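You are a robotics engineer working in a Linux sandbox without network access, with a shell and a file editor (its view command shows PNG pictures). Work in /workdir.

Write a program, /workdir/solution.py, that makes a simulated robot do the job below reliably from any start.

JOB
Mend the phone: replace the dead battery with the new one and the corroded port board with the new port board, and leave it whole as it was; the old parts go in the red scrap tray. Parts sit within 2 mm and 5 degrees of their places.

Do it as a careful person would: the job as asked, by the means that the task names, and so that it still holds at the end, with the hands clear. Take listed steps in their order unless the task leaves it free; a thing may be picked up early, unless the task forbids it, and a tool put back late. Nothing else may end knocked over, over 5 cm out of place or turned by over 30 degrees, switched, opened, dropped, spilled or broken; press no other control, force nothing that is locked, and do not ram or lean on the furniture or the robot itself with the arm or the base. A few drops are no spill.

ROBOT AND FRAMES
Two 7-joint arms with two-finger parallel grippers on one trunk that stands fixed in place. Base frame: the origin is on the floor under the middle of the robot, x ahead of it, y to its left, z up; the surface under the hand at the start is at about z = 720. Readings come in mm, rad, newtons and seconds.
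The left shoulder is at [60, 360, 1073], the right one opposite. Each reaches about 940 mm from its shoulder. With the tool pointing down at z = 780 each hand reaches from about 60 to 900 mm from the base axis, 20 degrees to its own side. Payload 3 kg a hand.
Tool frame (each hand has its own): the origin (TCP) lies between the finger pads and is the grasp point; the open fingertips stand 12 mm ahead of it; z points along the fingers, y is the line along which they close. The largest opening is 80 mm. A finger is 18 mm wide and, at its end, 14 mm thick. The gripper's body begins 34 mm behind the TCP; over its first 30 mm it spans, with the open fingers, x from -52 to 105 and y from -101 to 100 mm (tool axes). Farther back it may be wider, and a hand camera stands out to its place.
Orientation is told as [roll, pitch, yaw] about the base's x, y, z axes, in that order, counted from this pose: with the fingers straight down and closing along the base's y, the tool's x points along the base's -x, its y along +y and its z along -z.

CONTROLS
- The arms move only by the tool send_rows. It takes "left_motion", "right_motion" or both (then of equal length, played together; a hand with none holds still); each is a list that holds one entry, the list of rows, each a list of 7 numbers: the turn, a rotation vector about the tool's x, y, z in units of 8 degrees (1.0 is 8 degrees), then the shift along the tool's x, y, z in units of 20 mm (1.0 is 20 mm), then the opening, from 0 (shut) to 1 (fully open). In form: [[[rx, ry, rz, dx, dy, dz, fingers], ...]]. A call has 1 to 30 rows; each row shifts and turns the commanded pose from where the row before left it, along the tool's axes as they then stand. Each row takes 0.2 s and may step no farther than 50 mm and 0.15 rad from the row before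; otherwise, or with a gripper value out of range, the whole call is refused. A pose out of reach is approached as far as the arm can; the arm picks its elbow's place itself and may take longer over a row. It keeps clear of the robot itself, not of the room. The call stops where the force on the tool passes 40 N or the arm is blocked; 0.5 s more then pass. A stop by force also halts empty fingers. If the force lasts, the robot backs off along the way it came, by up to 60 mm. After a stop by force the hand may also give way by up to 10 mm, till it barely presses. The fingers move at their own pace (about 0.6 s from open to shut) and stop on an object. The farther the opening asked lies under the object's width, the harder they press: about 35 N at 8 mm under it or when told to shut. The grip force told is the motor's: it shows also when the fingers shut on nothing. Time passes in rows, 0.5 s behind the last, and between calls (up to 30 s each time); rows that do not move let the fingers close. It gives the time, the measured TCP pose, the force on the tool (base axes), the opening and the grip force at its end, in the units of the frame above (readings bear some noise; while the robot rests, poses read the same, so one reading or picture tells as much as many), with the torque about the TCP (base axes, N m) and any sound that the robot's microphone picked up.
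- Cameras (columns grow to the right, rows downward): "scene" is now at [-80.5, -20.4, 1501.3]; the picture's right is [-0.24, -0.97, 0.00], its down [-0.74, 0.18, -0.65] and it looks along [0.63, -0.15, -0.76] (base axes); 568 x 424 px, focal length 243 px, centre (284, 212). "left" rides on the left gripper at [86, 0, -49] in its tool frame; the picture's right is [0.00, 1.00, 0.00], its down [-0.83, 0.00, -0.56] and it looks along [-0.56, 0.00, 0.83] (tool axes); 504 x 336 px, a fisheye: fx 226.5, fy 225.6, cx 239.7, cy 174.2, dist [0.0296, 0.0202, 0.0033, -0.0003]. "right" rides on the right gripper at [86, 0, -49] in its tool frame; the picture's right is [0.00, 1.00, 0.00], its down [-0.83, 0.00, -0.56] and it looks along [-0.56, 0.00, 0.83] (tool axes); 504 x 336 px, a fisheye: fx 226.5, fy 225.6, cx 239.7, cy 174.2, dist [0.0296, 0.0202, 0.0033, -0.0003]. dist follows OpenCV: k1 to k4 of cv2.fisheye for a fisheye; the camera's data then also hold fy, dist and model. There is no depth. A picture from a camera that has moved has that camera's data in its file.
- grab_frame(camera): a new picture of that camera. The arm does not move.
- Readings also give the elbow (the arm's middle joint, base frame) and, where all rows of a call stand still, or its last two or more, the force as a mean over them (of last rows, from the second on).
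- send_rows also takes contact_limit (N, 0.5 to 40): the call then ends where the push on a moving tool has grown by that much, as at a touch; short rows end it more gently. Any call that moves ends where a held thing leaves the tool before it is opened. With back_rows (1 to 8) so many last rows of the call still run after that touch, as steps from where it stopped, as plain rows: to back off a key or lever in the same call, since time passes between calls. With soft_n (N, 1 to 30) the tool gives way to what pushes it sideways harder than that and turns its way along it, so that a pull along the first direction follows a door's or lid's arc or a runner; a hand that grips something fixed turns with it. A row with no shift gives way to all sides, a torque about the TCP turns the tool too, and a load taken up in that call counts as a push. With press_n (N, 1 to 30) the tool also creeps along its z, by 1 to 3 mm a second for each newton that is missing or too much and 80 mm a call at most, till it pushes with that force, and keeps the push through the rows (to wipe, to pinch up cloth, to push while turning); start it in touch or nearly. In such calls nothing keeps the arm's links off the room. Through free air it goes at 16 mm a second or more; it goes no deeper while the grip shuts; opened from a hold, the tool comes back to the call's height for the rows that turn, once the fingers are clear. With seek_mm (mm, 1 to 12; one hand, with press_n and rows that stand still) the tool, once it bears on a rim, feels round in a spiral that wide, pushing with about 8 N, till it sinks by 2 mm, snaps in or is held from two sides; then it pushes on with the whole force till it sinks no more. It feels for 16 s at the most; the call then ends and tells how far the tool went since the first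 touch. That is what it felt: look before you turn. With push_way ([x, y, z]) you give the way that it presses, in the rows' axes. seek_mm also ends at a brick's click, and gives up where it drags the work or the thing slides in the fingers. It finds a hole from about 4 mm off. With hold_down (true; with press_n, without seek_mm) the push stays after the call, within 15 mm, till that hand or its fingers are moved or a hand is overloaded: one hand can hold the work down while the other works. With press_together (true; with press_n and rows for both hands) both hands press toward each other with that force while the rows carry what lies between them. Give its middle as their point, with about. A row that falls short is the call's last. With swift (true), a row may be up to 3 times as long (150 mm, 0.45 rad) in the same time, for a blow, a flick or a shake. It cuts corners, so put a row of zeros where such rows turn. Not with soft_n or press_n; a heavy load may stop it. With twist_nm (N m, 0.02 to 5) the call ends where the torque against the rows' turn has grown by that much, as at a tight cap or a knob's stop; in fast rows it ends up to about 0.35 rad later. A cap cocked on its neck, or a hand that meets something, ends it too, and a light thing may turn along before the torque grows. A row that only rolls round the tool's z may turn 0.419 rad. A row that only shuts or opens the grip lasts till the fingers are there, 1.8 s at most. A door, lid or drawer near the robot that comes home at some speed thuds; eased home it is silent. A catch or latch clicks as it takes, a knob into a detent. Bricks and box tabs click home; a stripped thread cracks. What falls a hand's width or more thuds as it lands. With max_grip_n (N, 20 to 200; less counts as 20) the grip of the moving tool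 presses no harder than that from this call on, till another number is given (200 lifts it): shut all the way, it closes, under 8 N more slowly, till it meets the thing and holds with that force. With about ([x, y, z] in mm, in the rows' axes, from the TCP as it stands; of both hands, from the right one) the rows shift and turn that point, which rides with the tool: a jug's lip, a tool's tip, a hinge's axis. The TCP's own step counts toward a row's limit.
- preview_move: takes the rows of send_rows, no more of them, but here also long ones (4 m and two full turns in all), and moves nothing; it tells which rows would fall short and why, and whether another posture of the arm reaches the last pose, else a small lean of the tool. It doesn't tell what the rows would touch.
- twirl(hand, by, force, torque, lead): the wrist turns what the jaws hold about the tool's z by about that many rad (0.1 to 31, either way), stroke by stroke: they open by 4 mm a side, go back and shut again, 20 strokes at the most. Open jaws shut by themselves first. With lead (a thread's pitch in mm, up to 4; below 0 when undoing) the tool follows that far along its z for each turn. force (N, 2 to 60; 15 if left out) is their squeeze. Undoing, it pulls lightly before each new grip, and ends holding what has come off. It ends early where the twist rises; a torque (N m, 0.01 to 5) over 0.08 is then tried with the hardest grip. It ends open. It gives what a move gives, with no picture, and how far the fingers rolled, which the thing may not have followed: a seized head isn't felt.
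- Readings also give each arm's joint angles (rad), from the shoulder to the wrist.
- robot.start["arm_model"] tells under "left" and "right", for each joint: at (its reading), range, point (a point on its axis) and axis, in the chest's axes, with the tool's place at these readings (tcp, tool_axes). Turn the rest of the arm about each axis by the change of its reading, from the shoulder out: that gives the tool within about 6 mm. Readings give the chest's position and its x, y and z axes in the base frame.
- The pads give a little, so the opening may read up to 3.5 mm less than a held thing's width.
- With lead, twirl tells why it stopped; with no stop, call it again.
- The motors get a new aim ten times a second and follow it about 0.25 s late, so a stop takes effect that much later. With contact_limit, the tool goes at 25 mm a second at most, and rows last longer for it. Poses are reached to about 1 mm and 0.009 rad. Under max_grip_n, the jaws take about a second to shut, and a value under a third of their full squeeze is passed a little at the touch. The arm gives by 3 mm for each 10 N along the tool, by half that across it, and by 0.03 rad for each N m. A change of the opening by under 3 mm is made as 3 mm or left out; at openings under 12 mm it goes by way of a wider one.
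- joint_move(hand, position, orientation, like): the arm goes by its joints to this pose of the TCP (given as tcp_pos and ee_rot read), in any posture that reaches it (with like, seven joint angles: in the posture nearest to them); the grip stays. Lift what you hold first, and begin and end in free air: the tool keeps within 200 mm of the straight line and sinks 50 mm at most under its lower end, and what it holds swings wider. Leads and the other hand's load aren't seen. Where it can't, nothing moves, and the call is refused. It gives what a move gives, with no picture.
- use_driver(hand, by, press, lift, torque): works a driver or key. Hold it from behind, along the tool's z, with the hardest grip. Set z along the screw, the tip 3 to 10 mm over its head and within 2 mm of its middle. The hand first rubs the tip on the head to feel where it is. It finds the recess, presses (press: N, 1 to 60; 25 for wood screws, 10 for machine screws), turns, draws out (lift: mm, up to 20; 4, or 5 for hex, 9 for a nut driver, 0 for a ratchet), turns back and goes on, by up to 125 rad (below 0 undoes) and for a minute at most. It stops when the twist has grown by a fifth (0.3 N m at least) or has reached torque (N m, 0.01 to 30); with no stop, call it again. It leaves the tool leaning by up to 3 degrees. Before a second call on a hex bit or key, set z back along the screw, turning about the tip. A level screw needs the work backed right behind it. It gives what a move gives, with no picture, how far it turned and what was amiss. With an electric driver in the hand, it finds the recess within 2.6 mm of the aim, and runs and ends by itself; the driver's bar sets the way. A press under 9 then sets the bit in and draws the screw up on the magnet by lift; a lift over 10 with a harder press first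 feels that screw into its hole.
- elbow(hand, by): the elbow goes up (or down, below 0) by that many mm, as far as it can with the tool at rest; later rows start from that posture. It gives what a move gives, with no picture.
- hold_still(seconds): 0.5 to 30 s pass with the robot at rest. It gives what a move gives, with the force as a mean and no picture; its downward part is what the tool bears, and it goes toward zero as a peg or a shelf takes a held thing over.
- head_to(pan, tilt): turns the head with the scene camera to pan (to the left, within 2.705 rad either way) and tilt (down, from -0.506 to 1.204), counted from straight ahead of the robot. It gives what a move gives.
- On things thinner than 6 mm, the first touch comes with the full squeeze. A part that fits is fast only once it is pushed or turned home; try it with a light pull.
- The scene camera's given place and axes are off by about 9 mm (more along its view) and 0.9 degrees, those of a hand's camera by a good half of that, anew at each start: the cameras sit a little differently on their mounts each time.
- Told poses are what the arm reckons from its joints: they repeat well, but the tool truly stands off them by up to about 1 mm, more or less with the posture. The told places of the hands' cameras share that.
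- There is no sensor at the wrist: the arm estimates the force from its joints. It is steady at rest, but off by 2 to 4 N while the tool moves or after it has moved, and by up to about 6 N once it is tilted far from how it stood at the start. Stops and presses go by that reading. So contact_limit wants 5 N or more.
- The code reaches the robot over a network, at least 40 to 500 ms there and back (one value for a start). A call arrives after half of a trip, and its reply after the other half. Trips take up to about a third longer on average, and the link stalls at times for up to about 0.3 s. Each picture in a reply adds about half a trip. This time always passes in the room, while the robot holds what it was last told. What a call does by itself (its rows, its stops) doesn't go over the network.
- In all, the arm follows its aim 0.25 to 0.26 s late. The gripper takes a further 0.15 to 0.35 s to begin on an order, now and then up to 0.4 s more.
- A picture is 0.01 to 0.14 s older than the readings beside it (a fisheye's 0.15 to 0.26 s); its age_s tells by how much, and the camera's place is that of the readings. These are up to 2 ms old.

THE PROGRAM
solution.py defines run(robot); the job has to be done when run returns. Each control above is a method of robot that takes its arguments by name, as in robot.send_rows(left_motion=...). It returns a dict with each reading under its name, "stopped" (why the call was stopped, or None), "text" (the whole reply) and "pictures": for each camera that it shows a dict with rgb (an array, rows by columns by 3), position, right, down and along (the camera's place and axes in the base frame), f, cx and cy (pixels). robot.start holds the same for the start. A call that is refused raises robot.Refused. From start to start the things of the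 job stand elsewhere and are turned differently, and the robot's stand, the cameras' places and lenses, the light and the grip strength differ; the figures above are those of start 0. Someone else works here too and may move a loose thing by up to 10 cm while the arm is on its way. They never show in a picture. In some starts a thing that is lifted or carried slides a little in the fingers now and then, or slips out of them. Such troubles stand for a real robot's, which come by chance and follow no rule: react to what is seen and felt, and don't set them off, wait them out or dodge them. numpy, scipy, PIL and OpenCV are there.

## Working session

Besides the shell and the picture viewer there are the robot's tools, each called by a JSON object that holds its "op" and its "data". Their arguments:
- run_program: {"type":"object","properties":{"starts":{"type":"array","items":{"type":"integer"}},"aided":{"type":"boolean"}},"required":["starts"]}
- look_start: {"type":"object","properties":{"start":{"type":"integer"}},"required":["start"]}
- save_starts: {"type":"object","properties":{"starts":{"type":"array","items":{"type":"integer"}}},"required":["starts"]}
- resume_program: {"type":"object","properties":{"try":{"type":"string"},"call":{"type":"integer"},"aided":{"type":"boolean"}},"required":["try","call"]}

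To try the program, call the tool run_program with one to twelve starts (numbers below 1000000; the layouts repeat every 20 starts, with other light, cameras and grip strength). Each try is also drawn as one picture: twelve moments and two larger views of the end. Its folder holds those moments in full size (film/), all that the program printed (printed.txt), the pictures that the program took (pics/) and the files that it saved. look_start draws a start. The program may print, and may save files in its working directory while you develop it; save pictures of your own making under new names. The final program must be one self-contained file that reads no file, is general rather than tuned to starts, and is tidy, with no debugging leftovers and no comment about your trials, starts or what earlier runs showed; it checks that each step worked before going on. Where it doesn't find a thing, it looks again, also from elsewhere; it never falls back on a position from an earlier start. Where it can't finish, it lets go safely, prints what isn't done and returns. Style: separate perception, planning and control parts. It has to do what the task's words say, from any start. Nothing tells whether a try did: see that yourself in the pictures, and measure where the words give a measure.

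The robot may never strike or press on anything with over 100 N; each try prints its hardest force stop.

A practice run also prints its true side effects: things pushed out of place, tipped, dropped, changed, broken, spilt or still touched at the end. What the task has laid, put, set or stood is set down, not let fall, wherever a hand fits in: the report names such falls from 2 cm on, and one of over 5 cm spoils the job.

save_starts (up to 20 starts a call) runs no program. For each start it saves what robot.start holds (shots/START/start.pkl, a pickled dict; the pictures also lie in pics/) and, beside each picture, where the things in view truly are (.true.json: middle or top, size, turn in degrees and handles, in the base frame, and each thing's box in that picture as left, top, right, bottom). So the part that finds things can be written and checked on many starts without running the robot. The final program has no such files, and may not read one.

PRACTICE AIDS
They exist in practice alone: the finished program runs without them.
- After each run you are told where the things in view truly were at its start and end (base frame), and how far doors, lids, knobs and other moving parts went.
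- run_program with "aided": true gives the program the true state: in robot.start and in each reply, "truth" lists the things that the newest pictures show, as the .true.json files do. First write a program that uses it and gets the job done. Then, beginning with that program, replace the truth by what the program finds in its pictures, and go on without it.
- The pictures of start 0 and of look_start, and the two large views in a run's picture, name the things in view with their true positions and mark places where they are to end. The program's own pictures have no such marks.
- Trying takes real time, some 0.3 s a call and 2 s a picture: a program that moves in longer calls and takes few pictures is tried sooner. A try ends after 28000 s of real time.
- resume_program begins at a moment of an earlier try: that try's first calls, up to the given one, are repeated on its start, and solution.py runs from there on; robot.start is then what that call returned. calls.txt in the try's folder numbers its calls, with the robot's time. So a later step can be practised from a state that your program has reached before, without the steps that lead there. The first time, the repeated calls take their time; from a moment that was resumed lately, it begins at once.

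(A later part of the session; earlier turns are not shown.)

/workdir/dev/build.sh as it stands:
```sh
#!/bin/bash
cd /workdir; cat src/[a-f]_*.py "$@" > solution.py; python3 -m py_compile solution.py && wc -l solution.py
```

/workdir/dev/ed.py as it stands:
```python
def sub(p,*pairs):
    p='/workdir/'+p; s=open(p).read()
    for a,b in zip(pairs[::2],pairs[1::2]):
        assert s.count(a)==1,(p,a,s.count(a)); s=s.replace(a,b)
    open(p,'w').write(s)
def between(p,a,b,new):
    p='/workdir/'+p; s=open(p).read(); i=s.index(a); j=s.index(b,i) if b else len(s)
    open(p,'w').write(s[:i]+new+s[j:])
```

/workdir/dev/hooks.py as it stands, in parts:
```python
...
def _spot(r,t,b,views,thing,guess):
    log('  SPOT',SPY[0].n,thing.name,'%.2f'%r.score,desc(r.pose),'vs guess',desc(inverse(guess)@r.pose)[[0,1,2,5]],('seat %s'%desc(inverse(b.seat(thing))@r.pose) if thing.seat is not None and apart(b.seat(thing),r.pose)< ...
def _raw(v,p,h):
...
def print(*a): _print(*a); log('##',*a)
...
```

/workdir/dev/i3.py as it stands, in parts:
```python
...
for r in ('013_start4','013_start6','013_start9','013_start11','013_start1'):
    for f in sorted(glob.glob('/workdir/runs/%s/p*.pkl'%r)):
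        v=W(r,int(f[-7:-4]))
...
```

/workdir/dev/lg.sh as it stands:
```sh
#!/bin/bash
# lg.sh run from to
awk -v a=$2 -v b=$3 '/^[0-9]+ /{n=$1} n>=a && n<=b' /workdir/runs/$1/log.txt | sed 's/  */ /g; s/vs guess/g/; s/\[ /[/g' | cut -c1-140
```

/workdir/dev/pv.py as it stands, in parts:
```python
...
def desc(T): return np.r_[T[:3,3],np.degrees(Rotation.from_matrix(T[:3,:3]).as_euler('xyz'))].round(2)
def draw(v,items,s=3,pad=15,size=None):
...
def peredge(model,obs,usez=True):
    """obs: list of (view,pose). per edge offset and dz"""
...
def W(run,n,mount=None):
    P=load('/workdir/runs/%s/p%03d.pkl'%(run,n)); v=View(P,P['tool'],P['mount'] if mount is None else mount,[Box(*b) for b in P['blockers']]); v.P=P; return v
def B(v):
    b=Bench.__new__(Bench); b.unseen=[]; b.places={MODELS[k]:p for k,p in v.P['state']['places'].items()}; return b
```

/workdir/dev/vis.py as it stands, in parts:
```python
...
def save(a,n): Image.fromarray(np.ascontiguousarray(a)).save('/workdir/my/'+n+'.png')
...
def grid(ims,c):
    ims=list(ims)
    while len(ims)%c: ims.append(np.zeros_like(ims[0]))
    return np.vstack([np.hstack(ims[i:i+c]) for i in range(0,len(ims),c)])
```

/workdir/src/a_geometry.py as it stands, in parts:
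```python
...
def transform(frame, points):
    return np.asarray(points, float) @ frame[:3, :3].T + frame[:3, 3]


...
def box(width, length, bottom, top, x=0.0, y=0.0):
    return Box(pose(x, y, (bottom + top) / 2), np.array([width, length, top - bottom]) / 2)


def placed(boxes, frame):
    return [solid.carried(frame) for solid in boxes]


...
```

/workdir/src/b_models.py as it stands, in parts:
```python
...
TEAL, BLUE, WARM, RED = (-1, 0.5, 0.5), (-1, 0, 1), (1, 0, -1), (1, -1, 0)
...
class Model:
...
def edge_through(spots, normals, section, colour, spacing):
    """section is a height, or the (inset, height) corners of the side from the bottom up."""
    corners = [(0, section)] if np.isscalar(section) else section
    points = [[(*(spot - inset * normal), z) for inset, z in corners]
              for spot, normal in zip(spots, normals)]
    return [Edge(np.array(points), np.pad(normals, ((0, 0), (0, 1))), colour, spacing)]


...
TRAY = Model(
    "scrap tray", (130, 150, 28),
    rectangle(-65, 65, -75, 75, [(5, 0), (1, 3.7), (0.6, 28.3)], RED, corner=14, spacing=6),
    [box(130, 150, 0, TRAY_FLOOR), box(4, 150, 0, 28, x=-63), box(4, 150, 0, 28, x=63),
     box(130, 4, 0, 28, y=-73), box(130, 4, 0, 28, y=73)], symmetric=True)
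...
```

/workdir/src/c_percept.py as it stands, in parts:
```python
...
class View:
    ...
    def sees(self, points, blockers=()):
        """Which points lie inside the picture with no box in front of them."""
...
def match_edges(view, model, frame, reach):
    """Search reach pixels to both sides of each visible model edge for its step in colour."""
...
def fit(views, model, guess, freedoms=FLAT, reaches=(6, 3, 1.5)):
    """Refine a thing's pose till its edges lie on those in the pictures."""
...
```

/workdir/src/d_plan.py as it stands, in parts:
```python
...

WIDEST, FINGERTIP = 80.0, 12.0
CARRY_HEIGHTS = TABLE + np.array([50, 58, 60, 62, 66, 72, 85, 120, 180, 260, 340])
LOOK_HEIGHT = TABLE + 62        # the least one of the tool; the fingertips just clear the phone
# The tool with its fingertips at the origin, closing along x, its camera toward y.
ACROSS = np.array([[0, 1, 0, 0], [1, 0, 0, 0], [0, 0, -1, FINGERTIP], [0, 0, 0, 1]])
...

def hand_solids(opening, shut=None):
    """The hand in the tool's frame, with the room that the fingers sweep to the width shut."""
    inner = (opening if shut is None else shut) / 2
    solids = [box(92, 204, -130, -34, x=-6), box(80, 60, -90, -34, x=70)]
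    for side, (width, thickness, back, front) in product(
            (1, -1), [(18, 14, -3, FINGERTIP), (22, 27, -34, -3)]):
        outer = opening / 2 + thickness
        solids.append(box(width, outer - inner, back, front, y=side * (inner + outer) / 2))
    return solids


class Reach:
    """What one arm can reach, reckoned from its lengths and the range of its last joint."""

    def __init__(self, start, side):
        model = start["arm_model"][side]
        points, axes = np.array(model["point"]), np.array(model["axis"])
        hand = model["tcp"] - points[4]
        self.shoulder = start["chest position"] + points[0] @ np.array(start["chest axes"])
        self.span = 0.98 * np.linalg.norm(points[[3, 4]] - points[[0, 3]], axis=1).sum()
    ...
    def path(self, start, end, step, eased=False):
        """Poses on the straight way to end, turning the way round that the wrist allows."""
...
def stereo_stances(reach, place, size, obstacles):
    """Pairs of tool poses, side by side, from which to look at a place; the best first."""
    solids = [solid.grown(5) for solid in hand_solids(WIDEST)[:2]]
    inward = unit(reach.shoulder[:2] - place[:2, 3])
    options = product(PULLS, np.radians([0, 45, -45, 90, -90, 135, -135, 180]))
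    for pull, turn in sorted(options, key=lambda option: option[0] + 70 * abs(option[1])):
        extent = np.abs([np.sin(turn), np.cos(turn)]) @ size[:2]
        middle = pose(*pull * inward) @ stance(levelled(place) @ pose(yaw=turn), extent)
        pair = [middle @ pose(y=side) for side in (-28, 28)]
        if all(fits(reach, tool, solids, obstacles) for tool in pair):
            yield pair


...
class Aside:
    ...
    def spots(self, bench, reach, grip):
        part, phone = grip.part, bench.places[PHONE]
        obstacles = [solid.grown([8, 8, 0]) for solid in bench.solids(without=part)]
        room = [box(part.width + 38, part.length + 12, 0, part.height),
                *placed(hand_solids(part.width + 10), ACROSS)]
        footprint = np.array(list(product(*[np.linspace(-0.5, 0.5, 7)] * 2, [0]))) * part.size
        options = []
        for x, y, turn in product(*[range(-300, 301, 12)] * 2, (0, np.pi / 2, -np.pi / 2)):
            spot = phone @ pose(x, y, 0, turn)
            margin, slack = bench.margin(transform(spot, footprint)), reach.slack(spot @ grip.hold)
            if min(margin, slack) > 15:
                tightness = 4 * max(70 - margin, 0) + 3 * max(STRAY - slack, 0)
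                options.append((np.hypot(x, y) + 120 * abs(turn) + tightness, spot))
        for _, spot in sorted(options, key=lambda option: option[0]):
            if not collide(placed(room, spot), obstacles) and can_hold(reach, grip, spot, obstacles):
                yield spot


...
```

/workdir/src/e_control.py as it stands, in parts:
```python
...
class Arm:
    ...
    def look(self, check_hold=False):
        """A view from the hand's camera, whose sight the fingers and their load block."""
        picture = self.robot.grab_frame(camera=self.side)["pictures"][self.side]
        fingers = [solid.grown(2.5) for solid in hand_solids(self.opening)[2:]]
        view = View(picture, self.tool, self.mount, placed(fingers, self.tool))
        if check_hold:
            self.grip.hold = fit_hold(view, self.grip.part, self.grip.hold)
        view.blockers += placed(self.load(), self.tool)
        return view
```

```bash
cd /workdir && cat > /tmp/e.py <<'E'
import sys; sys.path.insert(0,'/workdir/dev')
from ed import *
P='src/d_plan.py'
between(P,'def hand_solids','class Reach','''def finger_solids(opening, shut=None):
    """The fingers in the tool's frame, with the room that they sweep to the width shut."""
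    inner = (opening if shut is None else shut) / 2
    solids = []
    for side, (width, thickness, back, front) in product((1, -1), FINGER_SECTIONS):
        outer = opening / 2 + thickness
        solids.append(box(width, outer - inner, back, front, y=side * (inner + outer) / 2))
    return solids


def hand_solids(opening, shut=None):
    return PALM + finger_solids(opening, shut)


''')
sub(P,'WIDEST, FINGERTIP = 80.0, 12.0\n','''WIDEST, FINGERTIP = 80.0, 12.0
FINGER_SECTIONS = [(18, 14, -3, FINGERTIP), (22, 27, -34, -3)]
PALM = [box(92, 204, -130, -34, x=-6), box(80, 60, -90, -34, x=70)]     # with the camera
''','*placed(hand_solids(part.width + 10), ACROSS)]','*placed(PALM, ACROSS)]','part.height),\n                *placed','part.height), *placed',
'hand_solids(WIDEST)[:2]]','PALM]','if min(margin, slack) > 15:','if margin > 15 and slack > 8:')
sub('src/e_control.py','hand_solids(self.opening)[2:]]','finger_solids(self.opening)]')
E
python3 /tmp/e.py && dev/build.sh dev/hooks.py; cd dev;  python3 h2.py | sed 's/  */ /g; s/\[ /[/g; s/leaf [^|]*//; s/ 0 0\]/]/g' | cut -c1-60; cd ..; rm -rf runs/00* runs/01[0-2]_*/p*.pkl
```

```text
1426 solution.py
0 7s |R [0 168] |R [120 -24] |R [120 -72] |R [-195 157] |R [
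1 7s |R [-120 -36] |R [120 -12] |R [0 120] |R [-195 93] |R [
2 7s |R [-120 -36] |R [0 132] |R [120 -72] |R [-195 93] |R [
3 6s |R [120 -72] |R [0 132] |R [204 -12] |R [-195 93] |R [-
4 5s |R [120 0] |R [0 132] |R [120 -96] |R [-195 93] |R [-19
5 7s |R [120 -12] |R [0 132] |R [0 180] |R [-171 109 2 90] |
6 7s |R [24 168] |R [-60 132] |R [108 120] |R [-195 93] |R [
7 6s |L [-120 -36] |L [-204 -24] |L [0 -120] |L [-195 93] |L
8 6s |R [120 -60] |R [0 132] |R [204 0] |R [-195 157] |R [-1
9 6s |R [72 168] |R [120 -36] |R [-12 132] |R [-195 93] |R [
10 6s |R [144 -84 0 90] |R [-120 12] |R [0 120] |R [-171 141
11 6s |R [-120 -36] |R [120 -84] |R [0 120] |R [-195 93] |R 
12 6s |R [-36 168] |R [120 -24] |R [120 -72] |R [-195 93] |R
13 6s |R [0 168] |R [120 -48] |R [120 -96] |R [-195 93] |R [
14 6s |R [-48 144 0 -90] |R [120 -120] |R [84 120] |R [-195 
15 7s |R [-48 144 0 90] |R [120 -48] |R [120 -96] |R [-195 9
16 7s |R [120 -36] |R [0 132] |R [-120 24] |R [-195 93] |R [
17 7s |R [-48 168] |R [36 132] |R [120 -96] |R [-195 93] |R 
18 7s |R [120 -36] |R [0 132] |R [84 120] |R [-195 93] |R [-
19 7s |R [-120 -36] |R [0 132] |R [84 120] |R [-195 93] |R [
```

{"op": "run_program", "data": {"starts": [100,101,102,104,105,106,107,108,109,111,114,118], "aided": true}}

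```text
start 100: the program ran to its end; ended at 508 s after 275 calls; force stops 0; side effects: none; picture: runs/016_start100/film.png
truly, at the start (base frame, mm): new port board middle [411.0, -92.0, 732.0], turned -160.0 degrees; new battery middle [452.0, -166.0, 732.0], turned -145.0 degrees; back cover middle [610.0, -18.0, 759.0], turned -180.0 degrees; red scrap tray top [805.0, -143.0, 724.0], turned -180.0 degrees; clamped phone middle [610.0, -27.0, 740.0], turned -180.0 degrees; leaflet middle [648.0, -401.0, 853.0], turned -180.0 degrees; new parts mat middle [435.0, -136.0, 725.0], turned -151.0 degrees; red scrap tray middle [805.0, -143.0, 734.0], turned -180.0 degrees
truly, at the end (base frame, mm): new port board middle [610.0, 31.0, 757.0], turned -180.0 degrees; new battery middle [611.0, -12.0, 758.0], turned 180.0 degrees; back cover middle [610.0, -18.0, 759.0], turned -180.0 degrees; dead battery middle [804.0, -174.0, 726.0], turned -180.0 degrees; corroded port board middle [805.0, -128.0, 726.0], turned -180.0 degrees; red scrap tray top [805.0, -143.0, 724.0], turned -180.0 degrees; leaflet middle [648.0, -401.0, 853.0], turned -180.0 degrees
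Done: take off the back cover.
Done: take out the coil plate.
Done: take out the loudspeaker.
Done: put the dead battery in the scrap tray.
Done: put the corroded port board in the scrap tray.
Done: fit the new port board.
Done: fit the new battery.
Done: refit the loudspeaker.
Done: refit the coil plate.
Done: refit the back cover.

start 101: the program ran to its end; ended at 536 s after 276 calls; force stops 0; side effects: none; picture: runs/016_start101/film.png
truly, at the start (base frame, mm): new port board middle [382.0, -177.0, 732.0], turned 153.0 degrees; new battery middle [355.0, -257.0, 732.0], turned 168.0 degrees; back cover middle [560.0, -118.0, 759.0], turned -180.0 degrees; red scrap tray top [755.0, -243.0, 724.0], turned -180.0 degrees; leaflet middle [489.0, -457.0, 853.0], turned -180.0 degrees; new parts mat middle [366.0, -224.0, 725.0], turned 162.0 degrees; clamped phone middle [560.0, -127.0, 740.0], turned -180.0 degrees
truly, at the end (base frame, mm): new port board middle [561.0, -69.0, 757.0], turned 180.0 degrees; new battery middle [561.0, -112.0, 758.0], turned 180.0 degrees; back cover middle [560.0, -118.0, 759.0], turned -180.0 degrees; dead battery middle [754.0, -275.0, 726.0], turned -180.0 degrees; corroded port board middle [755.0, -211.0, 726.0], turned -180.0 degrees; red scrap tray top [755.0, -243.0, 724.0], turned -180.0 degrees; leaflet middle [489.0, -457.0, 853.0], turned -180.0 degrees; new parts mat middle [366.0, -224.0, 725.0], turned 162.0 degrees
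Done: take off the back cover.
Done: take out the coil plate.
Done: take out the loudspeaker.
Done: put the dead battery in the scrap tray.
Done: put the corroded port board in the scrap tray.
Done: fit the new port board.
Done: fit the new battery.
Done: refit the loudspeaker.
Done: refit the coil plate.
Done: refit the back cover.

start 102: the program ran to its end; ended at 656 s after 317 calls; force stops 0; side effects: none; picture: runs/016_start102/film.png
truly, at the start (base frame, mm): new port board middle [379.0, -7.0, 732.0], turned 168.0 degrees; new battery middle [374.0, -92.0, 732.0], turned -177.0 degrees; back cover middle [560.0, -18.0, 759.0], turned -180.0 degrees; red scrap tray top [755.0, -143.0, 724.0], turned -180.0 degrees; leaflet middle [534.0, -376.0, 853.0], turned -168.0 degrees; clamped phone middle [560.0, -27.0, 740.0], turned -180.0 degrees; new parts mat middle [376.0, -57.0, 725.0], turned 177.0 degrees; red scrap tray middle [755.0, -143.0, 734.0], turned -180.0 degrees
truly, at the end (base frame, mm): new port board middle [559.0, 31.0, 757.0], turned 180.0 degrees; new battery middle [559.0, -11.0, 758.0], turned -180.0 degrees; back cover middle [559.0, -18.0, 759.0], turned -180.0 degrees; dead battery middle [755.0, -111.0, 726.0], turned 180.0 degrees; corroded port board middle [714.0, -127.0, 726.0], turned 90.0 degrees; red scrap tray top [755.0, -143.0, 724.0], turned -180.0 degrees; leaflet middle [534.0, -376.0, 853.0], turned -168.0 degrees
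Done: take off the back cover.
Done: take out the coil plate.
Done: take out the loudspeaker.
Done: put the dead battery in the scrap tray.
Done: put the corroded port board in the scrap tray.
Done: fit the new port board.
Done: fit the new battery.
Done: refit the loudspeaker.
Done: refit the coil plate.
Done: refit the back cover.

start 104: the program ran to its end; ended at 636 s after 298 calls; force stops 0; side effects: none; picture: runs/016_start104/film.png
truly, at the start (base frame, mm): new port board middle [408.0, -184.0, 732.0], turned 171.0 degrees; new battery middle [409.0, -269.0, 732.0], turned -174.0 degrees; back cover middle [560.0, -68.0, 759.0], turned -180.0 degrees; red scrap tray top [755.0, -193.0, 724.0], turned -180.0 degrees; leaflet middle [663.0, -445.0, 853.0], turned -179.0 degrees; clamped phone middle [560.0, -77.0, 740.0], turned -180.0 degrees; new parts mat middle [408.0, -234.0, 725.0], turned -180.0 degrees; red scrap tray middle [755.0, -193.0, 734.0], turned -180.0 degrees
truly, at the end (base frame, mm): back cover middle [560.0, -68.0, 759.0], turned 180.0 degrees; dead battery middle [754.0, -224.0, 726.0], turned -180.0 degrees; corroded port board middle [755.0, -160.0, 726.0], turned -180.0 degrees; red scrap tray top [755.0, -193.0, 724.0], turned -180.0 degrees; new parts mat middle [408.0, -234.0, 725.0], turned -180.0 degrees; leaflet middle [663.0, -445.0, 853.0], turned -179.0 degrees
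Done: take off the back cover.
Done: take out the coil plate.
Done: take out the loudspeaker.
Done: put the dead battery in the scrap tray.
Done: put the corroded port board in the scrap tray.
Done: fit the new port board.
Done: fit the new battery.
Done: refit the loudspeaker.
Done: refit the coil plate.
Done: refit the back cover.

start 105: the program ran to its end; ended at 575 s after 296 calls; force stops 0; side effects: none; picture: runs/016_start105/film.png
truly, at the start (base frame, mm): new port board middle [507.0, -133.0, 732.0], turned 142.0 degrees; new battery middle [465.0, -207.0, 732.0], turned 157.0 degrees; back cover middle [660.0, -18.0, 759.0], turned -180.0 degrees; red scrap tray top [855.0, -143.0, 724.0], turned -180.0 degrees; new parts mat middle [482.0, -177.0, 725.0], turned 151.0 degrees; clamped phone middle [660.0, -27.0, 740.0], turned -180.0 degrees; leaflet middle [764.0, -399.0, 853.0], turned 180.0 degrees
truly, at the end (base frame, mm): new port board middle [660.0, 31.0, 757.0], turned -180.0 degrees; new battery middle [660.0, -12.0, 758.0], turned -180.0 degrees; back cover middle [660.0, -18.0, 759.0], turned 180.0 degrees; dead battery middle [876.0, -166.0, 726.0], turned -3.0 degrees; corroded port board middle [830.0, -126.0, 726.0], turned 91.0 degrees; red scrap tray top [855.0, -143.0, 724.0], turned -180.0 degrees; new parts mat middle [482.0, -177.0, 725.0], turned 151.0 degrees
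Done: take off the back cover.
Done: take out the coil plate.
Done: take out the loudspeaker.
Trying again with the dead battery: it left the fingers.
Done: put the dead battery in the scrap tray.
Done: put the corroded port board in the scrap tray.
Done: fit the new port board.
Done: fit the new battery.
Done: refit the loudspeaker.
Done: refit the coil plate.
Done: refit the back cover.

start 106: the program ran to its end; ended at 555 s after 274 calls; force stops 0; side effects: none; picture: runs/016_start106/film.png
truly, at the start (base frame, mm): new port board middle [368.0, 31.0, 732.0], turned 164.0 degrees; new battery middle [358.0, -54.0, 732.0], turned 179.0 degrees; back cover middle [560.0, -18.0, 759.0], turned -180.0 degrees; red scrap tray top [755.0, -143.0, 724.0], turned -180.0 degrees; leaflet middle [635.0, -395.0, 853.0], turned -171.0 degrees; red scrap tray middle [755.0, -143.0, 734.0], turned -180.0 degrees; clamped phone middle [560.0, -27.0, 740.0], turned -180.0 degrees; new parts mat middle [362.0, -19.0, 725.0], turned 173.0 degrees
truly, at the end (base frame, mm): new port board middle [560.0, 31.0, 757.0], turned 180.0 degrees; new battery middle [560.0, -12.0, 758.0], turned -180.0 degrees; back cover middle [560.0, -18.0, 759.0], turned 180.0 degrees; dead battery middle [755.0, -175.0, 726.0], turned -180.0 degrees; corroded port board middle [755.0, -111.0, 726.0], turned 180.0 degrees; red scrap tray top [755.0, -143.0, 724.0], turned -180.0 degrees; leaflet middle [635.0, -395.0, 853.0], turned -171.0 degrees
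Done: take off the back cover.
Done: take out the coil plate.
Done: take out the loudspeaker.
Done: put the dead battery in the scrap tray.
Done: put the corroded port board in the scrap tray.
Done: fit the new port board.
Done: fit the new battery.
Done: refit the loudspeaker.
Done: refit the coil plate.
Done: refit the back cover.

start 107: the program ran to its end; ended at 720 s after 329 calls; force stops 0; side effects: none; picture: runs/016_start107/film.png
truly, at the start (base frame, mm): new port board middle [698.0, -151.0, 732.0], turned -85.0 degrees; new battery middle [780.0, -130.0, 732.0], turned -70.0 degrees; back cover middle [718.0, 60.0, 759.0], turned -90.0 degrees; red scrap tray top [843.0, 255.0, 724.0], turned -90.0 degrees; new parts mat middle [746.0, -138.0, 725.0], turned -76.0 degrees; camera bezel middle [633.0, 460.0, 731.0], turned -78.0 degrees; clamped phone middle [727.0, 60.0, 740.0], turned -90.0 degrees; camera module middle [698.0, 459.0, 734.0], turned 105.0 degrees; dual sim holder middle [757.0, 458.0, 731.0], turned 87.0 degrees; red scrap tray middle [843.0, 255.0, 734.0], turned -90.0 degrees; camera bezel middle [638.0, 552.0, 731.0], turned -108.0 degrees; camera bezel middle [695.0, 551.0, 731.0], turned 77.0 degrees; ribbed drying mat middle [758.0, 505.0, 725.0], turned -90.0 degrees; charge port board middle [818.0, 459.0, 732.0], turned 78.0 degrees
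truly, at the end (base frame, mm): new port board middle [669.0, 60.0, 757.0], turned -90.0 degrees; new battery middle [712.0, 59.0, 758.0], turned -90.0 degrees; loudspeaker middle [669.0, 60.0, 759.0], turned -90.0 degrees; coil plate middle [694.0, 276.0, 723.0], turned -90.0 degrees; back cover middle [682.0, 180.0, 724.0], turned -90.0 degrees; dead battery middle [812.0, 255.0, 726.0], turned -90.0 degrees; corroded port board middle [827.0, 295.0, 726.0], turned 0.0 degrees; red scrap tray top [843.0, 255.0, 724.0], turned -90.0 degrees
Done: take off the back cover.
Done: take out the coil plate.
Done: take out the loudspeaker.
Done: put the dead battery in the scrap tray.
Done: put the corroded port board in the scrap tray.
Done: fit the new port board.
Done: fit the new battery.
Done: refit the loudspeaker.
Searching for the coil plate.
Stopped: the coil plate is nowhere to be seen.
Not done: refit the coil plate; refit the back cover.

start 108: the program ran to its end; ended at 562 s after 281 calls; force stops 0; side effects: none; picture: runs/016_start108/film.png
truly, at the start (base frame, mm): new port board middle [429.0, -85.0, 732.0], turned 180.0 degrees; new battery middle [442.0, -169.0, 732.0], turned -165.0 degrees; back cover middle [610.0, -18.0, 759.0], turned -180.0 degrees; red scrap tray top [805.0, -143.0, 724.0], turned -180.0 degrees; leaflet middle [542.0, -364.0, 853.0], turned -173.0 degrees; clamped phone middle [610.0, -27.0, 740.0], turned -180.0 degrees; new parts mat middle [436.0, -134.0, 725.0], turned -171.0 degrees; red scrap tray middle [805.0, -143.0, 734.0], turned -180.0 degrees
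truly, at the end (base frame, mm): new port board middle [610.0, 31.0, 757.0], turned -180.0 degrees; new battery middle [610.0, -12.0, 758.0], turned 180.0 degrees; back cover middle [610.0, -18.0, 759.0], turned -180.0 degrees; dead battery middle [804.0, -174.0, 726.0], turned -180.0 degrees; corroded port board middle [804.0, -127.0, 726.0], turned 180.0 degrees; red scrap tray top [805.0, -143.0, 724.0], turned -180.0 degrees; leaflet middle [542.0, -364.0, 853.0], turned -173.0 degrees
Done: take off the back cover.
Done: take out the coil plate.
Done: take out the loudspeaker.
Done: put the dead battery in the scrap tray.
Done: put the corroded port board in the scrap tray.
Done: fit the new port board.
Done: fit the new battery.
Done: refit the loudspeaker.
Done: refit the coil plate.
Done: refit the back cover.

start 109: the program ran to its end; ended at 554 s after 294 calls; force stops 0; side effects: none; picture: runs/016_start109/film.png
truly, at the start (base frame, mm): new port board middle [347.0, -51.0, 732.0], turned 168.0 degrees; new battery middle [342.0, -136.0, 732.0], turned -177.0 degrees; back cover middle [560.0, -18.0, 759.0], turned -180.0 degrees; red scrap tray top [755.0, -143.0, 724.0], turned -180.0 degrees; leaflet middle [531.0, -390.0, 853.0], turned -170.0 degrees; clamped phone middle [560.0, -27.0, 740.0], turned -180.0 degrees; red scrap tray middle [755.0, -143.0, 734.0], turned -180.0 degrees; new parts mat middle [344.0, -101.0, 725.0], turned 177.0 degrees
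truly, at the end (base frame, mm): new port board middle [560.0, 31.0, 757.0], turned 180.0 degrees; new battery middle [560.0, -12.0, 758.0], turned -180.0 degrees; back cover middle [560.0, -18.0, 759.0], turned 180.0 degrees; dead battery middle [755.0, -157.0, 726.0], turned -180.0 degrees; corroded port board middle [755.0, -158.0, 730.0], turned 180.0 degrees; red scrap tray top [755.0, -143.0, 724.0], turned -180.0 degrees; leaflet middle [531.0, -390.0, 853.0], turned -170.0 degrees
Done: take off the back cover.
Done: take out the coil plate.
Done: take out the loudspeaker.
Done: put the dead battery in the scrap tray.
Done: put the corroded port board in the scrap tray.
Done: fit the new port board.
Done: fit the new battery.
Done: refit the loudspeaker.
Done: refit the coil plate.
Done: refit the back cover.

start 111: the program ran to its end; ended at 590 s after 279 calls; force stops 0; side effects: none; picture: runs/016_start111/film.png
truly, at the start (base frame, mm): new port board middle [379.0, -51.0, 732.0], turned 160.0 degrees; new battery middle [363.0, -134.0, 732.0], turned 175.0 degrees; back cover middle [560.0, -68.0, 759.0], turned -180.0 degrees; red scrap tray top [755.0, -193.0, 724.0], turned -180.0 degrees; leaflet middle [511.0, -397.0, 853.0], turned -179.0 degrees; new parts mat middle [369.0, -100.0, 725.0], turned 169.0 degrees; clamped phone middle [560.0, -77.0, 740.0], turned -180.0 degrees; red scrap tray middle [755.0, -193.0, 734.0], turned -180.0 degrees; camera bezel middle [960.0, 18.0, 731.0], turned -168.0 degrees
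truly, at the end (base frame, mm): new port board middle [560.0, -19.0, 757.0], turned 180.0 degrees; new battery middle [560.0, -62.0, 758.0], turned -180.0 degrees; back cover middle [560.0, -68.0, 759.0], turned -180.0 degrees; dead battery middle [755.0, -161.0, 726.0], turned -180.0 degrees; corroded port board middle [714.0, -177.0, 726.0], turned 90.0 degrees; red scrap tray top [755.0, -193.0, 724.0], turned -180.0 degrees; leaflet middle [511.0, -397.0, 853.0], turned -179.0 degrees
Done: take off the back cover.
Done: take out the coil plate.
Done: take out the loudspeaker.
Done: put the dead battery in the scrap tray.
Done: put the corroded port board in the scrap tray.
Done: fit the new port board.
Done: fit the new battery.
Done: refit the loudspeaker.
Done: refit the coil plate.
Done: refit the back cover.

start 114: the program ran to its end; ended at 514 s after 275 calls; force stops 0; side effects: none; picture: runs/016_start114/film.png
truly, at the start (base frame, mm): new port board middle [431.0, 24.0, 732.0], turned 175.0 degrees; new battery middle [436.0, -61.0, 732.0], turned -170.0 degrees; back cover middle [610.0, -18.0, 759.0], turned -180.0 degrees; red scrap tray top [805.0, -143.0, 724.0], turned -180.0 degrees; leaflet middle [572.0, -348.0, 853.0], turned 175.0 degrees; red scrap tray middle [805.0, -143.0, 734.0], turned -180.0 degrees; clamped phone middle [610.0, -27.0, 740.0], turned -180.0 degrees; new parts mat middle [434.0, -26.0, 725.0], turned -176.0 degrees; charge port board middle [1008.0, -183.0, 732.0], turned 163.0 degrees; charge port board middle [1009.0, -118.0, 732.0], turned -12.0 degrees
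truly, at the end (base frame, mm): new port board middle [610.0, 31.0, 757.0], turned -180.0 degrees; new battery middle [610.0, -11.0, 758.0], turned -180.0 degrees; back cover middle [610.0, -18.0, 759.0], turned -180.0 degrees; dead battery middle [805.0, -166.0, 726.0], turned -180.0 degrees; red scrap tray top [805.0, -143.0, 724.0], turned -180.0 degrees; leaflet middle [572.0, -348.0, 853.0], turned 175.0 degrees
Done: take off the back cover.
Done: take out the coil plate.
Done: take out the loudspeaker.
Done: put the dead battery in the scrap tray.
Done: put the corroded port board in the scrap tray.
Done: fit the new port board.
Done: fit the new battery.
Done: refit the loudspeaker.
Done: refit the coil plate.
Done: refit the back cover.

start 118: the program ran to its end; ended at 539 s after 296 calls; force stops 0; side effects: none; picture: runs/016_start118/film.png
truly, at the start (base frame, mm): new port board middle [351.0, -89.0, 732.0], turned 165.0 degrees; new battery middle [342.0, -174.0, 732.0], turned 180.0 degrees; back cover middle [560.0, -18.0, 759.0], turned -180.0 degrees; red scrap tray top [755.0, -143.0, 724.0], turned -180.0 degrees; leaflet middle [637.0, -393.0, 853.0], turned -172.0 degrees; clamped phone middle [560.0, -27.0, 740.0], turned -180.0 degrees; new parts mat middle [346.0, -139.0, 725.0], turned 174.0 degrees; red scrap tray middle [755.0, -143.0, 734.0], turned -180.0 degrees
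truly, at the end (base frame, mm): new port board middle [560.0, 31.0, 757.0], turned 180.0 degrees; new battery middle [559.0, -12.0, 758.0], turned -180.0 degrees; back cover middle [560.0, -18.0, 759.0], turned -180.0 degrees; dead battery middle [755.0, -174.0, 726.0], turned -180.0 degrees; corroded port board middle [756.0, -111.0, 726.0], turned -180.0 degrees; red scrap tray top [755.0, -143.0, 724.0], turned -180.0 degrees; leaflet middle [637.0, -393.0, 853.0], turned -172.0 degrees
Done: take off the back cover.
Done: take out the coil plate.
Done: take out the loudspeaker.
Done: put the dead battery in the scrap tray.
Done: put the corroded port board in the scrap tray.
Done: fit the new port board.
Done: fit the new battery.
Done: refit the loudspeaker.
Done: refit the coil plate.
Done: refit the back cover.
```

```bash
cd /workdir && F() { sed 's/  */ /g; s/\[ /[/g; s/vs guess/g/' | cut -c1-135; }; n=$(grep -n "Done: refit the loudspeaker" runs/016_start107/log.txt | cut -d: -f1); tail -n +$n runs/016_start107/log.txt | grep -v " pic " | F | head -22; echo ---114; awk '/PLAN corroded/{f=1} /Done: put the corr/{f=0} f' runs/016_start114/log.txt | grep "truth\|SPOT\|PLAN" | F; for s in 102 104 109 118; do echo --- $s; grep "PLAN\|SPOT [0-9]* phone\|SPOT [0-9]* scrap\|HEIGHT" runs/016_start$s/log.txt | F | cut -c1-60 | awk '{printf "%s %s %s %s|", $1,$2,$3,$4}'; echo; done
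```

```text
## Done: refit the loudspeaker.
238 t483 r n13 [570. 228.7 782.5] [0.1 0.2 180. ] o21.5 g0 F[0.4 -0.5 0.2] 
240 t485 r n7 [570. 172.9 782.6] [0.1 0.2 180. ] o21.5 g0 F[-1.1 -0.3 -0.9] 
 SPOT 241 coil plate 0.45 [694.6 276.3 720. 0. 0. -90. ] g [-0.6 0. 0. 0.1] 2.1s
## Searching for the coil plate.
242 t490 r n11 [651.7 165.6 884.1] [0.1 0.2 180. ] o21.5 g0 F[0.2 -1. -1. ] 
 track [('phone', 0.95), ('mat o', 1.0)]
 SPOT 243 coil plate 1.00 [694.2 276.7 720. 0. 0. -90.1] g [-0.9 -0.3 0. -0. ] 0.2s
244 t494 r n12 [569.2 229.5 782.1] [0.1 0.2 180. ] o21.5 g0 F[0.6 -1.7 0.2] 
246 t496 r n7 [569.3 173.9 782.4] [0.1 0.2 180. ] o21.5 g0 F[-0.5 -0.5 -0.4] 
 SPOT 247 coil plate 0.44 [694.3 276.3 720. 0. 0. -89.9] g [0.4 0.1 0. 0.2] 2.5s
248 t506 r n30 [600.2 217. 883.6] [0. -0.1 60. ] o21.5 g0 F[0.9 -1.4 0.1] 
249 t507 r n1 [600.2 217. 883.6] [0. -0.1 60. ] o21.5 g0 F[0.8 -1.3 0.1] 
 track [('phone', 0.93), ('scrap', 0.99)]
 SPOT 250 coil plate 1.00 [694.2 275.7 720. 0. 0. -89.4] g [-0. -0.4 0. 0.7] 0.1s
251 t514 r n30 [569.3 227.8 782. ] [0.1 0.1 -179.6] o21.5 g0 F[0.2 -0.1 -0.4] 
252 t515 r n1 [569.3 227.9 782.2] [0.1 0.1 -179.6] o21.5 g0 F[0.1 -0.2 -0.3] 
254 t517 r n7 [569.8 172.7 782.6] [0.1 0.1 -179.6] o21.5 g0 F[0.2 -0.9 0.1] 
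 SPOT 255 coil plate 0.43 [694.5 276.1 720. 0. 0. -90. ] g [-0.4 0.4 0. -0.6] 1.8s
256 t526 r n30 [607.3 187.7 883.2] [-0.4 -0.1 32. ] o21.5 g0 F[-0.3 -0.2 -1. ] 
257 t529 r n13 [615.5 190.7 883.5] [-0.2 -0.1 -0.3] o21.5 g0 F[0.2 -0.2 0.4] 
 track [('phone', 0.91), ('scrap', 1.0), ('mat o', 1.0)]
---114
 PLAN corroded port board Scrap [0. 0. 0.9 0. 0. 0. ] 3 [764.4 -159.1 724. 0. 0. 90. ] 0.3s
 truth corroded port board [609. 31. 763. -180. 0.]
 truth corroded port board [764. -159. 763. 90. 0.]
 truth corroded port board [765. -159. 733. 90. 0.]
 truth corroded port board [765. -159. 726. 90. 0.]
 SPOT 126 corroded port board 0.86 [764.9 -159.2 724. 0. 0. 90.1] g [-0.1 -0. 0. -0.1] 0.2s
--- 102
HEIGHT right 0.9 [3.1|SPOT 28 scrap tray|PLAN back cover Aside|PLAN coil plate Aside|PLAN loudspeaker Aside [0.|PLAN dead battery Scrap|SPOT 106 scrap tray|PLAN corroded port board|PLAN new port board|PLAN new battery Seat|PLAN loudspeaker Seat [0.|PLAN coil plate Seat|PLAN back cover Seat|PLAN back cover Seat|
--- 104
HEIGHT right 1.0 [-1.6|SPOT 28 scrap tray|PLAN back cover Aside|PLAN coil plate Aside|PLAN loudspeaker Aside [0.|PLAN dead battery Scrap|PLAN corroded port board|PLAN new port board|PLAN new battery Seat|HEIGHT left 1.2 [1.|PLAN new battery Seat|PLAN loudspeaker Seat [0.|PLAN coil plate Seat|PLAN back cover Seat|
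--- 109
HEIGHT right 1.1 [5.3|SPOT 28 scrap tray|PLAN back cover Aside|PLAN coil plate Aside|PLAN loudspeaker Aside [0.|PLAN dead battery Scrap|PLAN corroded port board|SPOT 126 scrap tray|SPOT 130 scrap tray|PLAN new port board|PLAN new battery Seat|PLAN loudspeaker Seat [0.|PLAN coil plate Seat|PLAN back cover Seat|
--- 118
HEIGHT right 1.0 [0.9|SPOT 28 scrap tray|PLAN back cover Aside|PLAN coil plate Aside|PLAN loudspeaker Aside [0.|PLAN dead battery Scrap|PLAN corroded port board|PLAN new port board|PLAN new battery Seat|PLAN loudspeaker Seat [0.|PLAN coil plate Seat|PLAN coil plate Seat|PLAN back cover Seat|
```

```bash
cd /workdir && F() { sed 's/  */ /g; s/\[ /[/g; s/vs guess/g/' | cut -c1-135; }; awk '/PLAN back cover Seat/{f++} f==1' runs/016_start102/log.txt | grep -v " pic " | F | tail -22; echo; awk '/PLAN coil plate Seat/{f++} f==1' runs/016_start118/log.txt | grep -v " pic " | F | tail -17; echo; awk '/PLAN corroded/{f=1} /Done: put the corr/{f=0} f' runs/016_start109/log.txt | grep "truth\|SPOT\|PLAN\|track\|NOTE\|touch" | F
```

```text
 truth back cover [559. -18. 770. -180. 0.]
 HOLD back cover kept [0.1 0.7 0.9 0.1 0.3 0. ] 0.87
 track [('phone', 1.0), ('mat o', 1.0)]
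268 t563 r n1 [558.7 -18.1 777. ] [-0.1 0.1 90. ] o59.4 g17 F[0.2 -0.8 -0.9] 
 truth back cover [559. -19. 766. -180. 0.]
269 t564 r n1 [558.6 -18.1 776.9] [-0.1 0.1 90. ] o59.4 g17 F[0.2 -0.8 -0.9] 
270 t565 r n1 [559.8 -18.4 777. ] [-0.1 0.1 90. ] o59.4 g17 F[0. -0.6 -1. ] 
271 t566 r n1 [559.7 -18.4 777.1] [-0.1 0.1 90. ] o59.4 g17 F[0. -0.5 -1. ] 
272 t569 r n22 [559.3 -18. 772.3] [-0.1 0. 90. ] o59.4 g17 F[-1.4 1.9 -0.2] CL touch
 truth back cover [560. -18. 762. -180. 0.]
273 t570 r n3 [559.3 -18. 772.3] [0. 0. 90.] o68.3 g0 F[-0.3 -0.2 -0.1] 
 truth back cover [559. -18. 760. -180. 0.]
274 t573 r n8 [587.3 -1.4 828. ] [-0.1 0. 90. ] o68.3 g0 F[-1.3 -1.1 1.2] 
276 t575 r n7 [531. -1.5 828. ] [0. 0. 90.] o68.3 g0 F[-0.7 -1.3 0.4] 
 SPOT 277 back cover 1.00 [559.1 -17.6 756. -0.3 -0.2 179.9] g [0.2 -0.4 1. -0.1] seat [-0.1 -0.2 1. -0.3 -0.2 0.1] 0.1s
278 t580 r n4 [558.5 -18.7 828.3] [0. 0. 90.] o19.6 g0 F[-1.1 -0.7 -0.4] 
279 t584 r n15 [558.5 -18.3 783.6] [0. 0. 90.] o19.6 g0 F[-0.4 -0.9 1.7] CL 
280 t584 r n1 [558.4 -18.2 783.8] [0. 0. 90.] o19.6 g0 F[-0.4 -0.9 1.7] 
281 t589 r n17 [559.2 -18.3 776.6] [-0.1 0. 90. ] o19.6 g0 F[-0.7 -1.4 6.1] CL 
282 t591 r n8 [586.8 -0.4 829.2] [0. 0. 90.] o19.6 g0 F[-0.2 -0.9 0.6] 
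284 t594 r n7 [531.3 -0.9 829.5] [0. 0. 90.] o19.6 g0 F[1.3 -1. -0.8] 
 SPOT 285 back cover 1.00 [559.2 -17.5 756.6 -0. 0.4 180. ] g [-0. -0.1 0.7 0.1] seat [-0.3 -0.2 1.6 -0. 0.4 0.1] 0.1s

 HOLD coil plate kept [0.2 0. -0.1 -0. -0. -0. ] 0.94
 track [('phone', 1.0)]
217 t410 r n1 [559.5 -12. 776.5] [0. -0.1 90.2] o52.4 g19 F[2.1 2.3 -1.6] 
 truth coil plate [560. -12. 765. -180. 0.]
218 t413 r n22 [559.4 -12. 771.3] [0. -0.1 90.2] o52.4 g19 F[3.5 -0.6 0.6] CL touch
 truth coil plate [559. -12. 760. -180. 0.]
219 t414 r n3 [559.4 -12. 771.2] [0. -0.1 90.2] o61.5 g0 F[3.6 -0.7 0.3] 
220 t416 r n8 [587.1 39.3 813.1] [0. -0.1 90.2] o61.5 g0 F[1.9 1.6 -0.8] 
222 t418 r n7 [531.4 39.5 813.6] [0. -0.1 90.2] o61.5 g0 F[2.8 0. 0.7] 
 SPOT 223 coil plate 0.89 [559.3 -12.6 757.1 0.3 0.4 -179.9] g [0.1 0.4 1.6 -0.1] seat [0.3 0.6 1.6 0.3 0.4 0.1] 0.1s
224 t422 r n5 [559.8 -12.2 813.2] [0. -0.1 90.2] o20.4 g0 F[2.4 1.7 -2.5] 
225 t424 r n11 [559.6 -11.9 782.4] [0. -0.1 90.2] o20.4 g0 F[2.3 0.8 0.9] CL 
226 t425 r n1 [559.8 -11.9 781.4] [0. -0.1 90.2] o20.4 g0 F[2.6 0.4 1.4] 
227 t429 r n17 [560.5 -11.5 774.9] [-0.1 -0.1 90.2] o20.4 g0 F[2. 0. 5.6] CL 
228 t431 r n8 [587.3 39. 814.6] [0. -0.1 90.2] o20.4 g0 F[1.2 0.8 0. ] 
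230 t433 r n7 [531.1 39.1 815. ] [0. -0.1 90.2] o20.4 g0 F[4.5 -0.5 -1.6] 
 SPOT 231 coil plate 0.87 [559.6 -12. 757. 0.3 0. 180. ] g [-0.2 -0.6 -0.1 -0.1] seat [0.1 0.2 1.5 0.3 0. 0.1] 0.1s

 PLAN corroded port board Scrap [0. 0. 0.9 0. 0. 0. ] 3 [795.2 -204.9 724. 0. 0. 90.1] 0.5s
118 t250 r n17 [559.9 31.3 769.5] [0. 0. 90.] o47.1 g0 F[1.2 1.2 0.9] CL touch
 truth corroded port board [560. 31. 766. -180. 0.]
 truth corroded port board [795. -205. 767. 90. 0.]
 track []
 truth corroded port board [726. -200. 838. 45. 0.]
 truth corroded port board [765. -160. 839. 45. 0.]
 SPOT 126 scrap tray 1.00 [754.9 -142. 720. 0. 0. 0.1] g [-0.1 47. 0. -0.1] 0.3s
 truth corroded port board [726. -153. 838. 45. 0.]
 truth corroded port board [766. -113. 838. 45. 0.]
 SPOT 130 scrap tray 0.91 [754.8 -141.9 720. 0. 0. 0.1] g [-0.1 0.1 0. -0. ] 0.0s
 NOTE scrap tray [-0.3 47.1 -0.1]
 truth corroded port board [795. -205. 838. 90. 0.]
 truth corroded port board [755. -158. 839. 180. 0.]
 track [('phone', 0.88), ('scrap', 1.0), ('mat o', 1.0)]
 truth corroded port board [755. -158. 750. 180. 0.]
 truth corroded port board [755. -158. 732. 180. 0.]
137 t290 r n22 [755.8 -157.4 741.9] [0. -0.1 90. ] o43.2 g18 F[-0.7 -0.8 2.4] CL touch
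 truth corroded port board [756. -158. 730. 180. 0.]
 SPOT 142 corroded port board 0.88 [754.4 -157.9 729.1 2.8 1. 179.7] g [1.4 0.7 5.1 -0.3] 0.1s
```

```bash
cd /workdir && F() { sed 's/  */ /g; s/\[ /[/g; s/vs guess/g/' | cut -c1-135; }; for f in runs/015_start*/log.txt runs/016_start*/log.txt; do awk -v f=$f '/^[0-9]+ /{n=$1} /NOTE/ && n>28{print substr(f,6,12),n,$0}' $f; done | F | python3 -c "
import sys,re,numpy as np
for l in sys.stdin:
    v=np.array(re.search(r'\[(.*)\]',l).group(1).split(),float)
    if np.hypot(*v[:2])>(14 if 'mat' in l else 2.5) or (abs(v[2])>1 and 'phone' in l): print(l.strip())
"; grep -h "track" runs/015_start*/log.txt runs/016_start*/log.txt | grep -o "('scrap', [0-9.]*)\|track \[\]" | sort | uniq -c | head -8
```

```text
015_start10/ 128 NOTE scrap tray [-5.5 -0.2 0.2]
015_start14/ 126 NOTE scrap tray [-3.7 0.4 -0.1]
015_start27/ 29 NOTE scrap tray [3.2 -8.3 -1.8]
016_start102 98 NOTE scrap tray [0.1 -27.3 0.2]
016_start102 100 NOTE scrap tray [-0.5 -19.9 -0.3]
016_start102 102 NOTE scrap tray [-0.2 47.3 0.1]
016_start109 98 NOTE scrap tray [0. -37.1 -0.1]
016_start109 100 NOTE scrap tray [0.2 -9.9 0. ]
016_start109 130 NOTE scrap tray [-0.3 47.1 -0.1]
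      3 ('scrap', 0.67)
      1 ('scrap', 0.69)
      1 ('scrap', 0.71)
      1 ('scrap', 0.73)
      1 ('scrap', 0.75)
      2 ('scrap', 0.8)
      1 ('scrap', 0.81)
      1 ('scrap', 0.82)
```

```bash
cd /workdir && dev/lg.sh 016_start109 97 101; cd dev; cat > i2.py <<'E'
from pv import *
ims=[]
for r,n in (('016_start109',98),('016_start102',98)):
    v=W(r,n); T=B(v).places[TRAY]; s=fit([v],TRAY,T); print(n,s.score,desc(s.pose),desc(T),v.sees(transform(T,TRAY.spots)).mean(),len(TRAY.spots),len(match_edges(v,TRAY,T,2).points)); ims.append(draw(v,[(TRAY,s.pose)],s=2))
save(grid(ims[:1],1),'a')
E
python3 i2.py
```

```text
97 t216 r n16 [754.7 -109.5 777.7] [0. 0. 90.] o43.2 g18 F[-1.1 0.9 -1. ] 
 truth dead battery [755. -110. 766. -180. 0.]
98 pic right
 NOTE scrap tray [0. -37.1 -0.1]
 track [('phone', 0.76), ('scrap', 0.83)]
99 t218 r n5 [755.4 -146.5 778.4] [0. 0. 90.] o43.2 g18 F[1. 1.8 0. ] 
 truth dead battery [755. -147. 767. 180. 0.]
100 pic right
 NOTE scrap tray [0.2 -9.9 0. ]
 track [('phone', 0.72), ('scrap', 0.67)]
101 t219 r n3 [755.3 -156.8 778.8] [-0.1 0. 90. ] o43.2 g18 F[0.8 -0.8 -0.9] 
 truth dead battery [755. -158. 767. -180. 0.]
98 0.918918918918919 [ 754.86 -179.12  720.      0.      0.     -0.1 ] [ 754.83 -142.04  720.      0.      0.      0.03] 0.5384615384615384 78 42
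98 0.7105263157894737 [ 754.79 -169.7   720.      0.      0.      0.11] [ 754.75 -142.35  720.      0.      0.     -0.09] 0.5384615384615384 78 42
```

View /workdir/my/a.png

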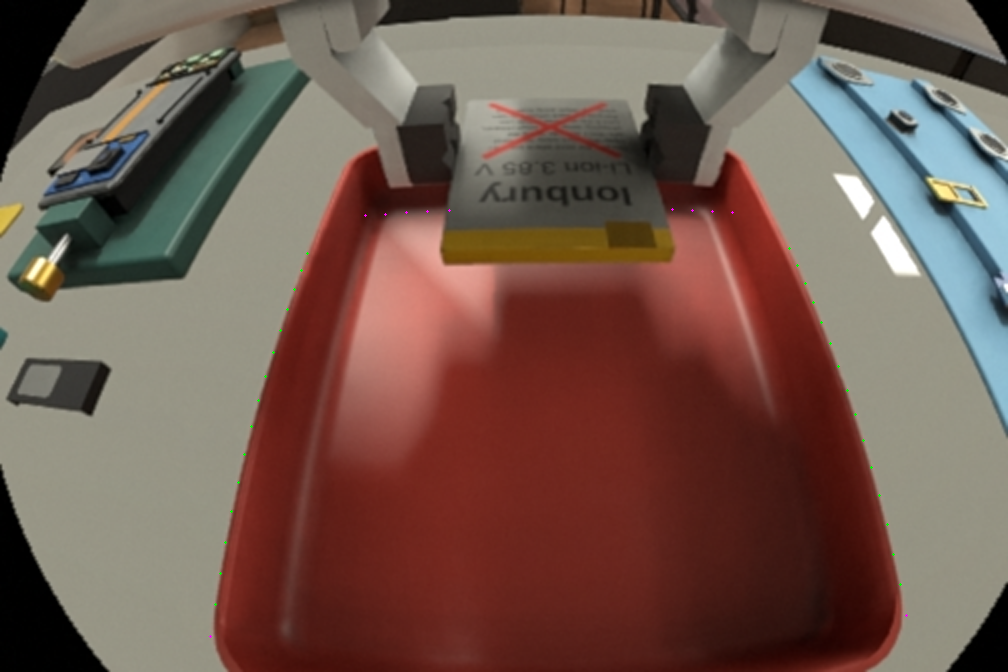

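```bash
cd /workdir/dev; cat > i4.py <<'E'
from pv import *
obs=[]
for r in sorted(glob.glob('/workdir/runs/016_start*')):
    r=r.split('/')[-1]
    fs=sorted(glob.glob('/workdir/runs/%s/p*.pkl'%r)); 
    T=B(W(r,int(fs[10][-7:-4]))).places[TRAY]
    obs+=[(W(r,int(f[-7:-4])),T) for f in fs[7:9]]
sec=[(5, 0), (1, 3.7), (0.6, 28.3)]
for R in (12,14,16):
  E=[]
  for a in (22.5,45,67.5):
    ang=np.radians([a,180-a,180+a,-a]); n=np.c_[np.cos(ang),np.sin(ang)]
    E+=edge_through(np.sign(n)*[65-R,75-R]+R*n,n,sec,RED,6)
  print(R); peredge(Model('',TRAY.size,E+(TRAY.edges if R==12 else []),TRAY.solids),obs,False)
E
python3 i4.py | sed 's/  */ /g'
```

```text
12
[-0. 0. 28.3] ring off,dz [-0.14 -0. -0.06 0.17] n 77 res 0.18 -> 0.18
[ 0. 0. 28.3] ring off,dz [-0.13 -0. -0.14 0.08] n 82 res 0.22 -> 0.18
[ 0. -0. 28.3] [0. 1.] off,dz [-0.13 -0. ] n 84 res 0.18 -> 0.15
[ 0. -74.4 28.3] [ 0. -1.] off,dz [0.05 0. ] n 428 res 0.12 -> 0.12
[64.4 0. 28.3] [1. 0.] off,dz [-0.09 -0. ] n 494 res 0.17 -> 0.16
[ 0. 74.4 28.3] [0. 1.] off,dz [-0. 0.] n 420 res 0.17 -> 0.17
[-64.4 0. 28.3] [-1. 0.] off,dz [-0.06 0. ] n 504 res 0.21 -> 0.24
14
[-0. 0. 28.3] ring off,dz [ 0.4 -0. -0.06 0.15] n 76 res 0.39 -> 0.19
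[ 0. 0. 28.3] ring off,dz [ 0.7 -0. -0.14 0.09] n 81 res 0.68 -> 0.18
[ 0. 0. 28.3] [0. 1.] off,dz [ 0.43 -0. ] n 83 res 0.38 -> 0.14
16
[ 0. 0. 28.3] ring off,dz [ 0.87 -0. -0.09 0.12] n 76 res 0.79 -> 0.19
[-0. 0. 28.3] ring off,dz [ 1.51 -0. -0.14 0.09] n 81 res 1.39 -> 0.19
[ 0. 0. 28.3] [0. 1.] off,dz [ 0.89 -0. ] n 81 res 0.76 -> 0.14
```

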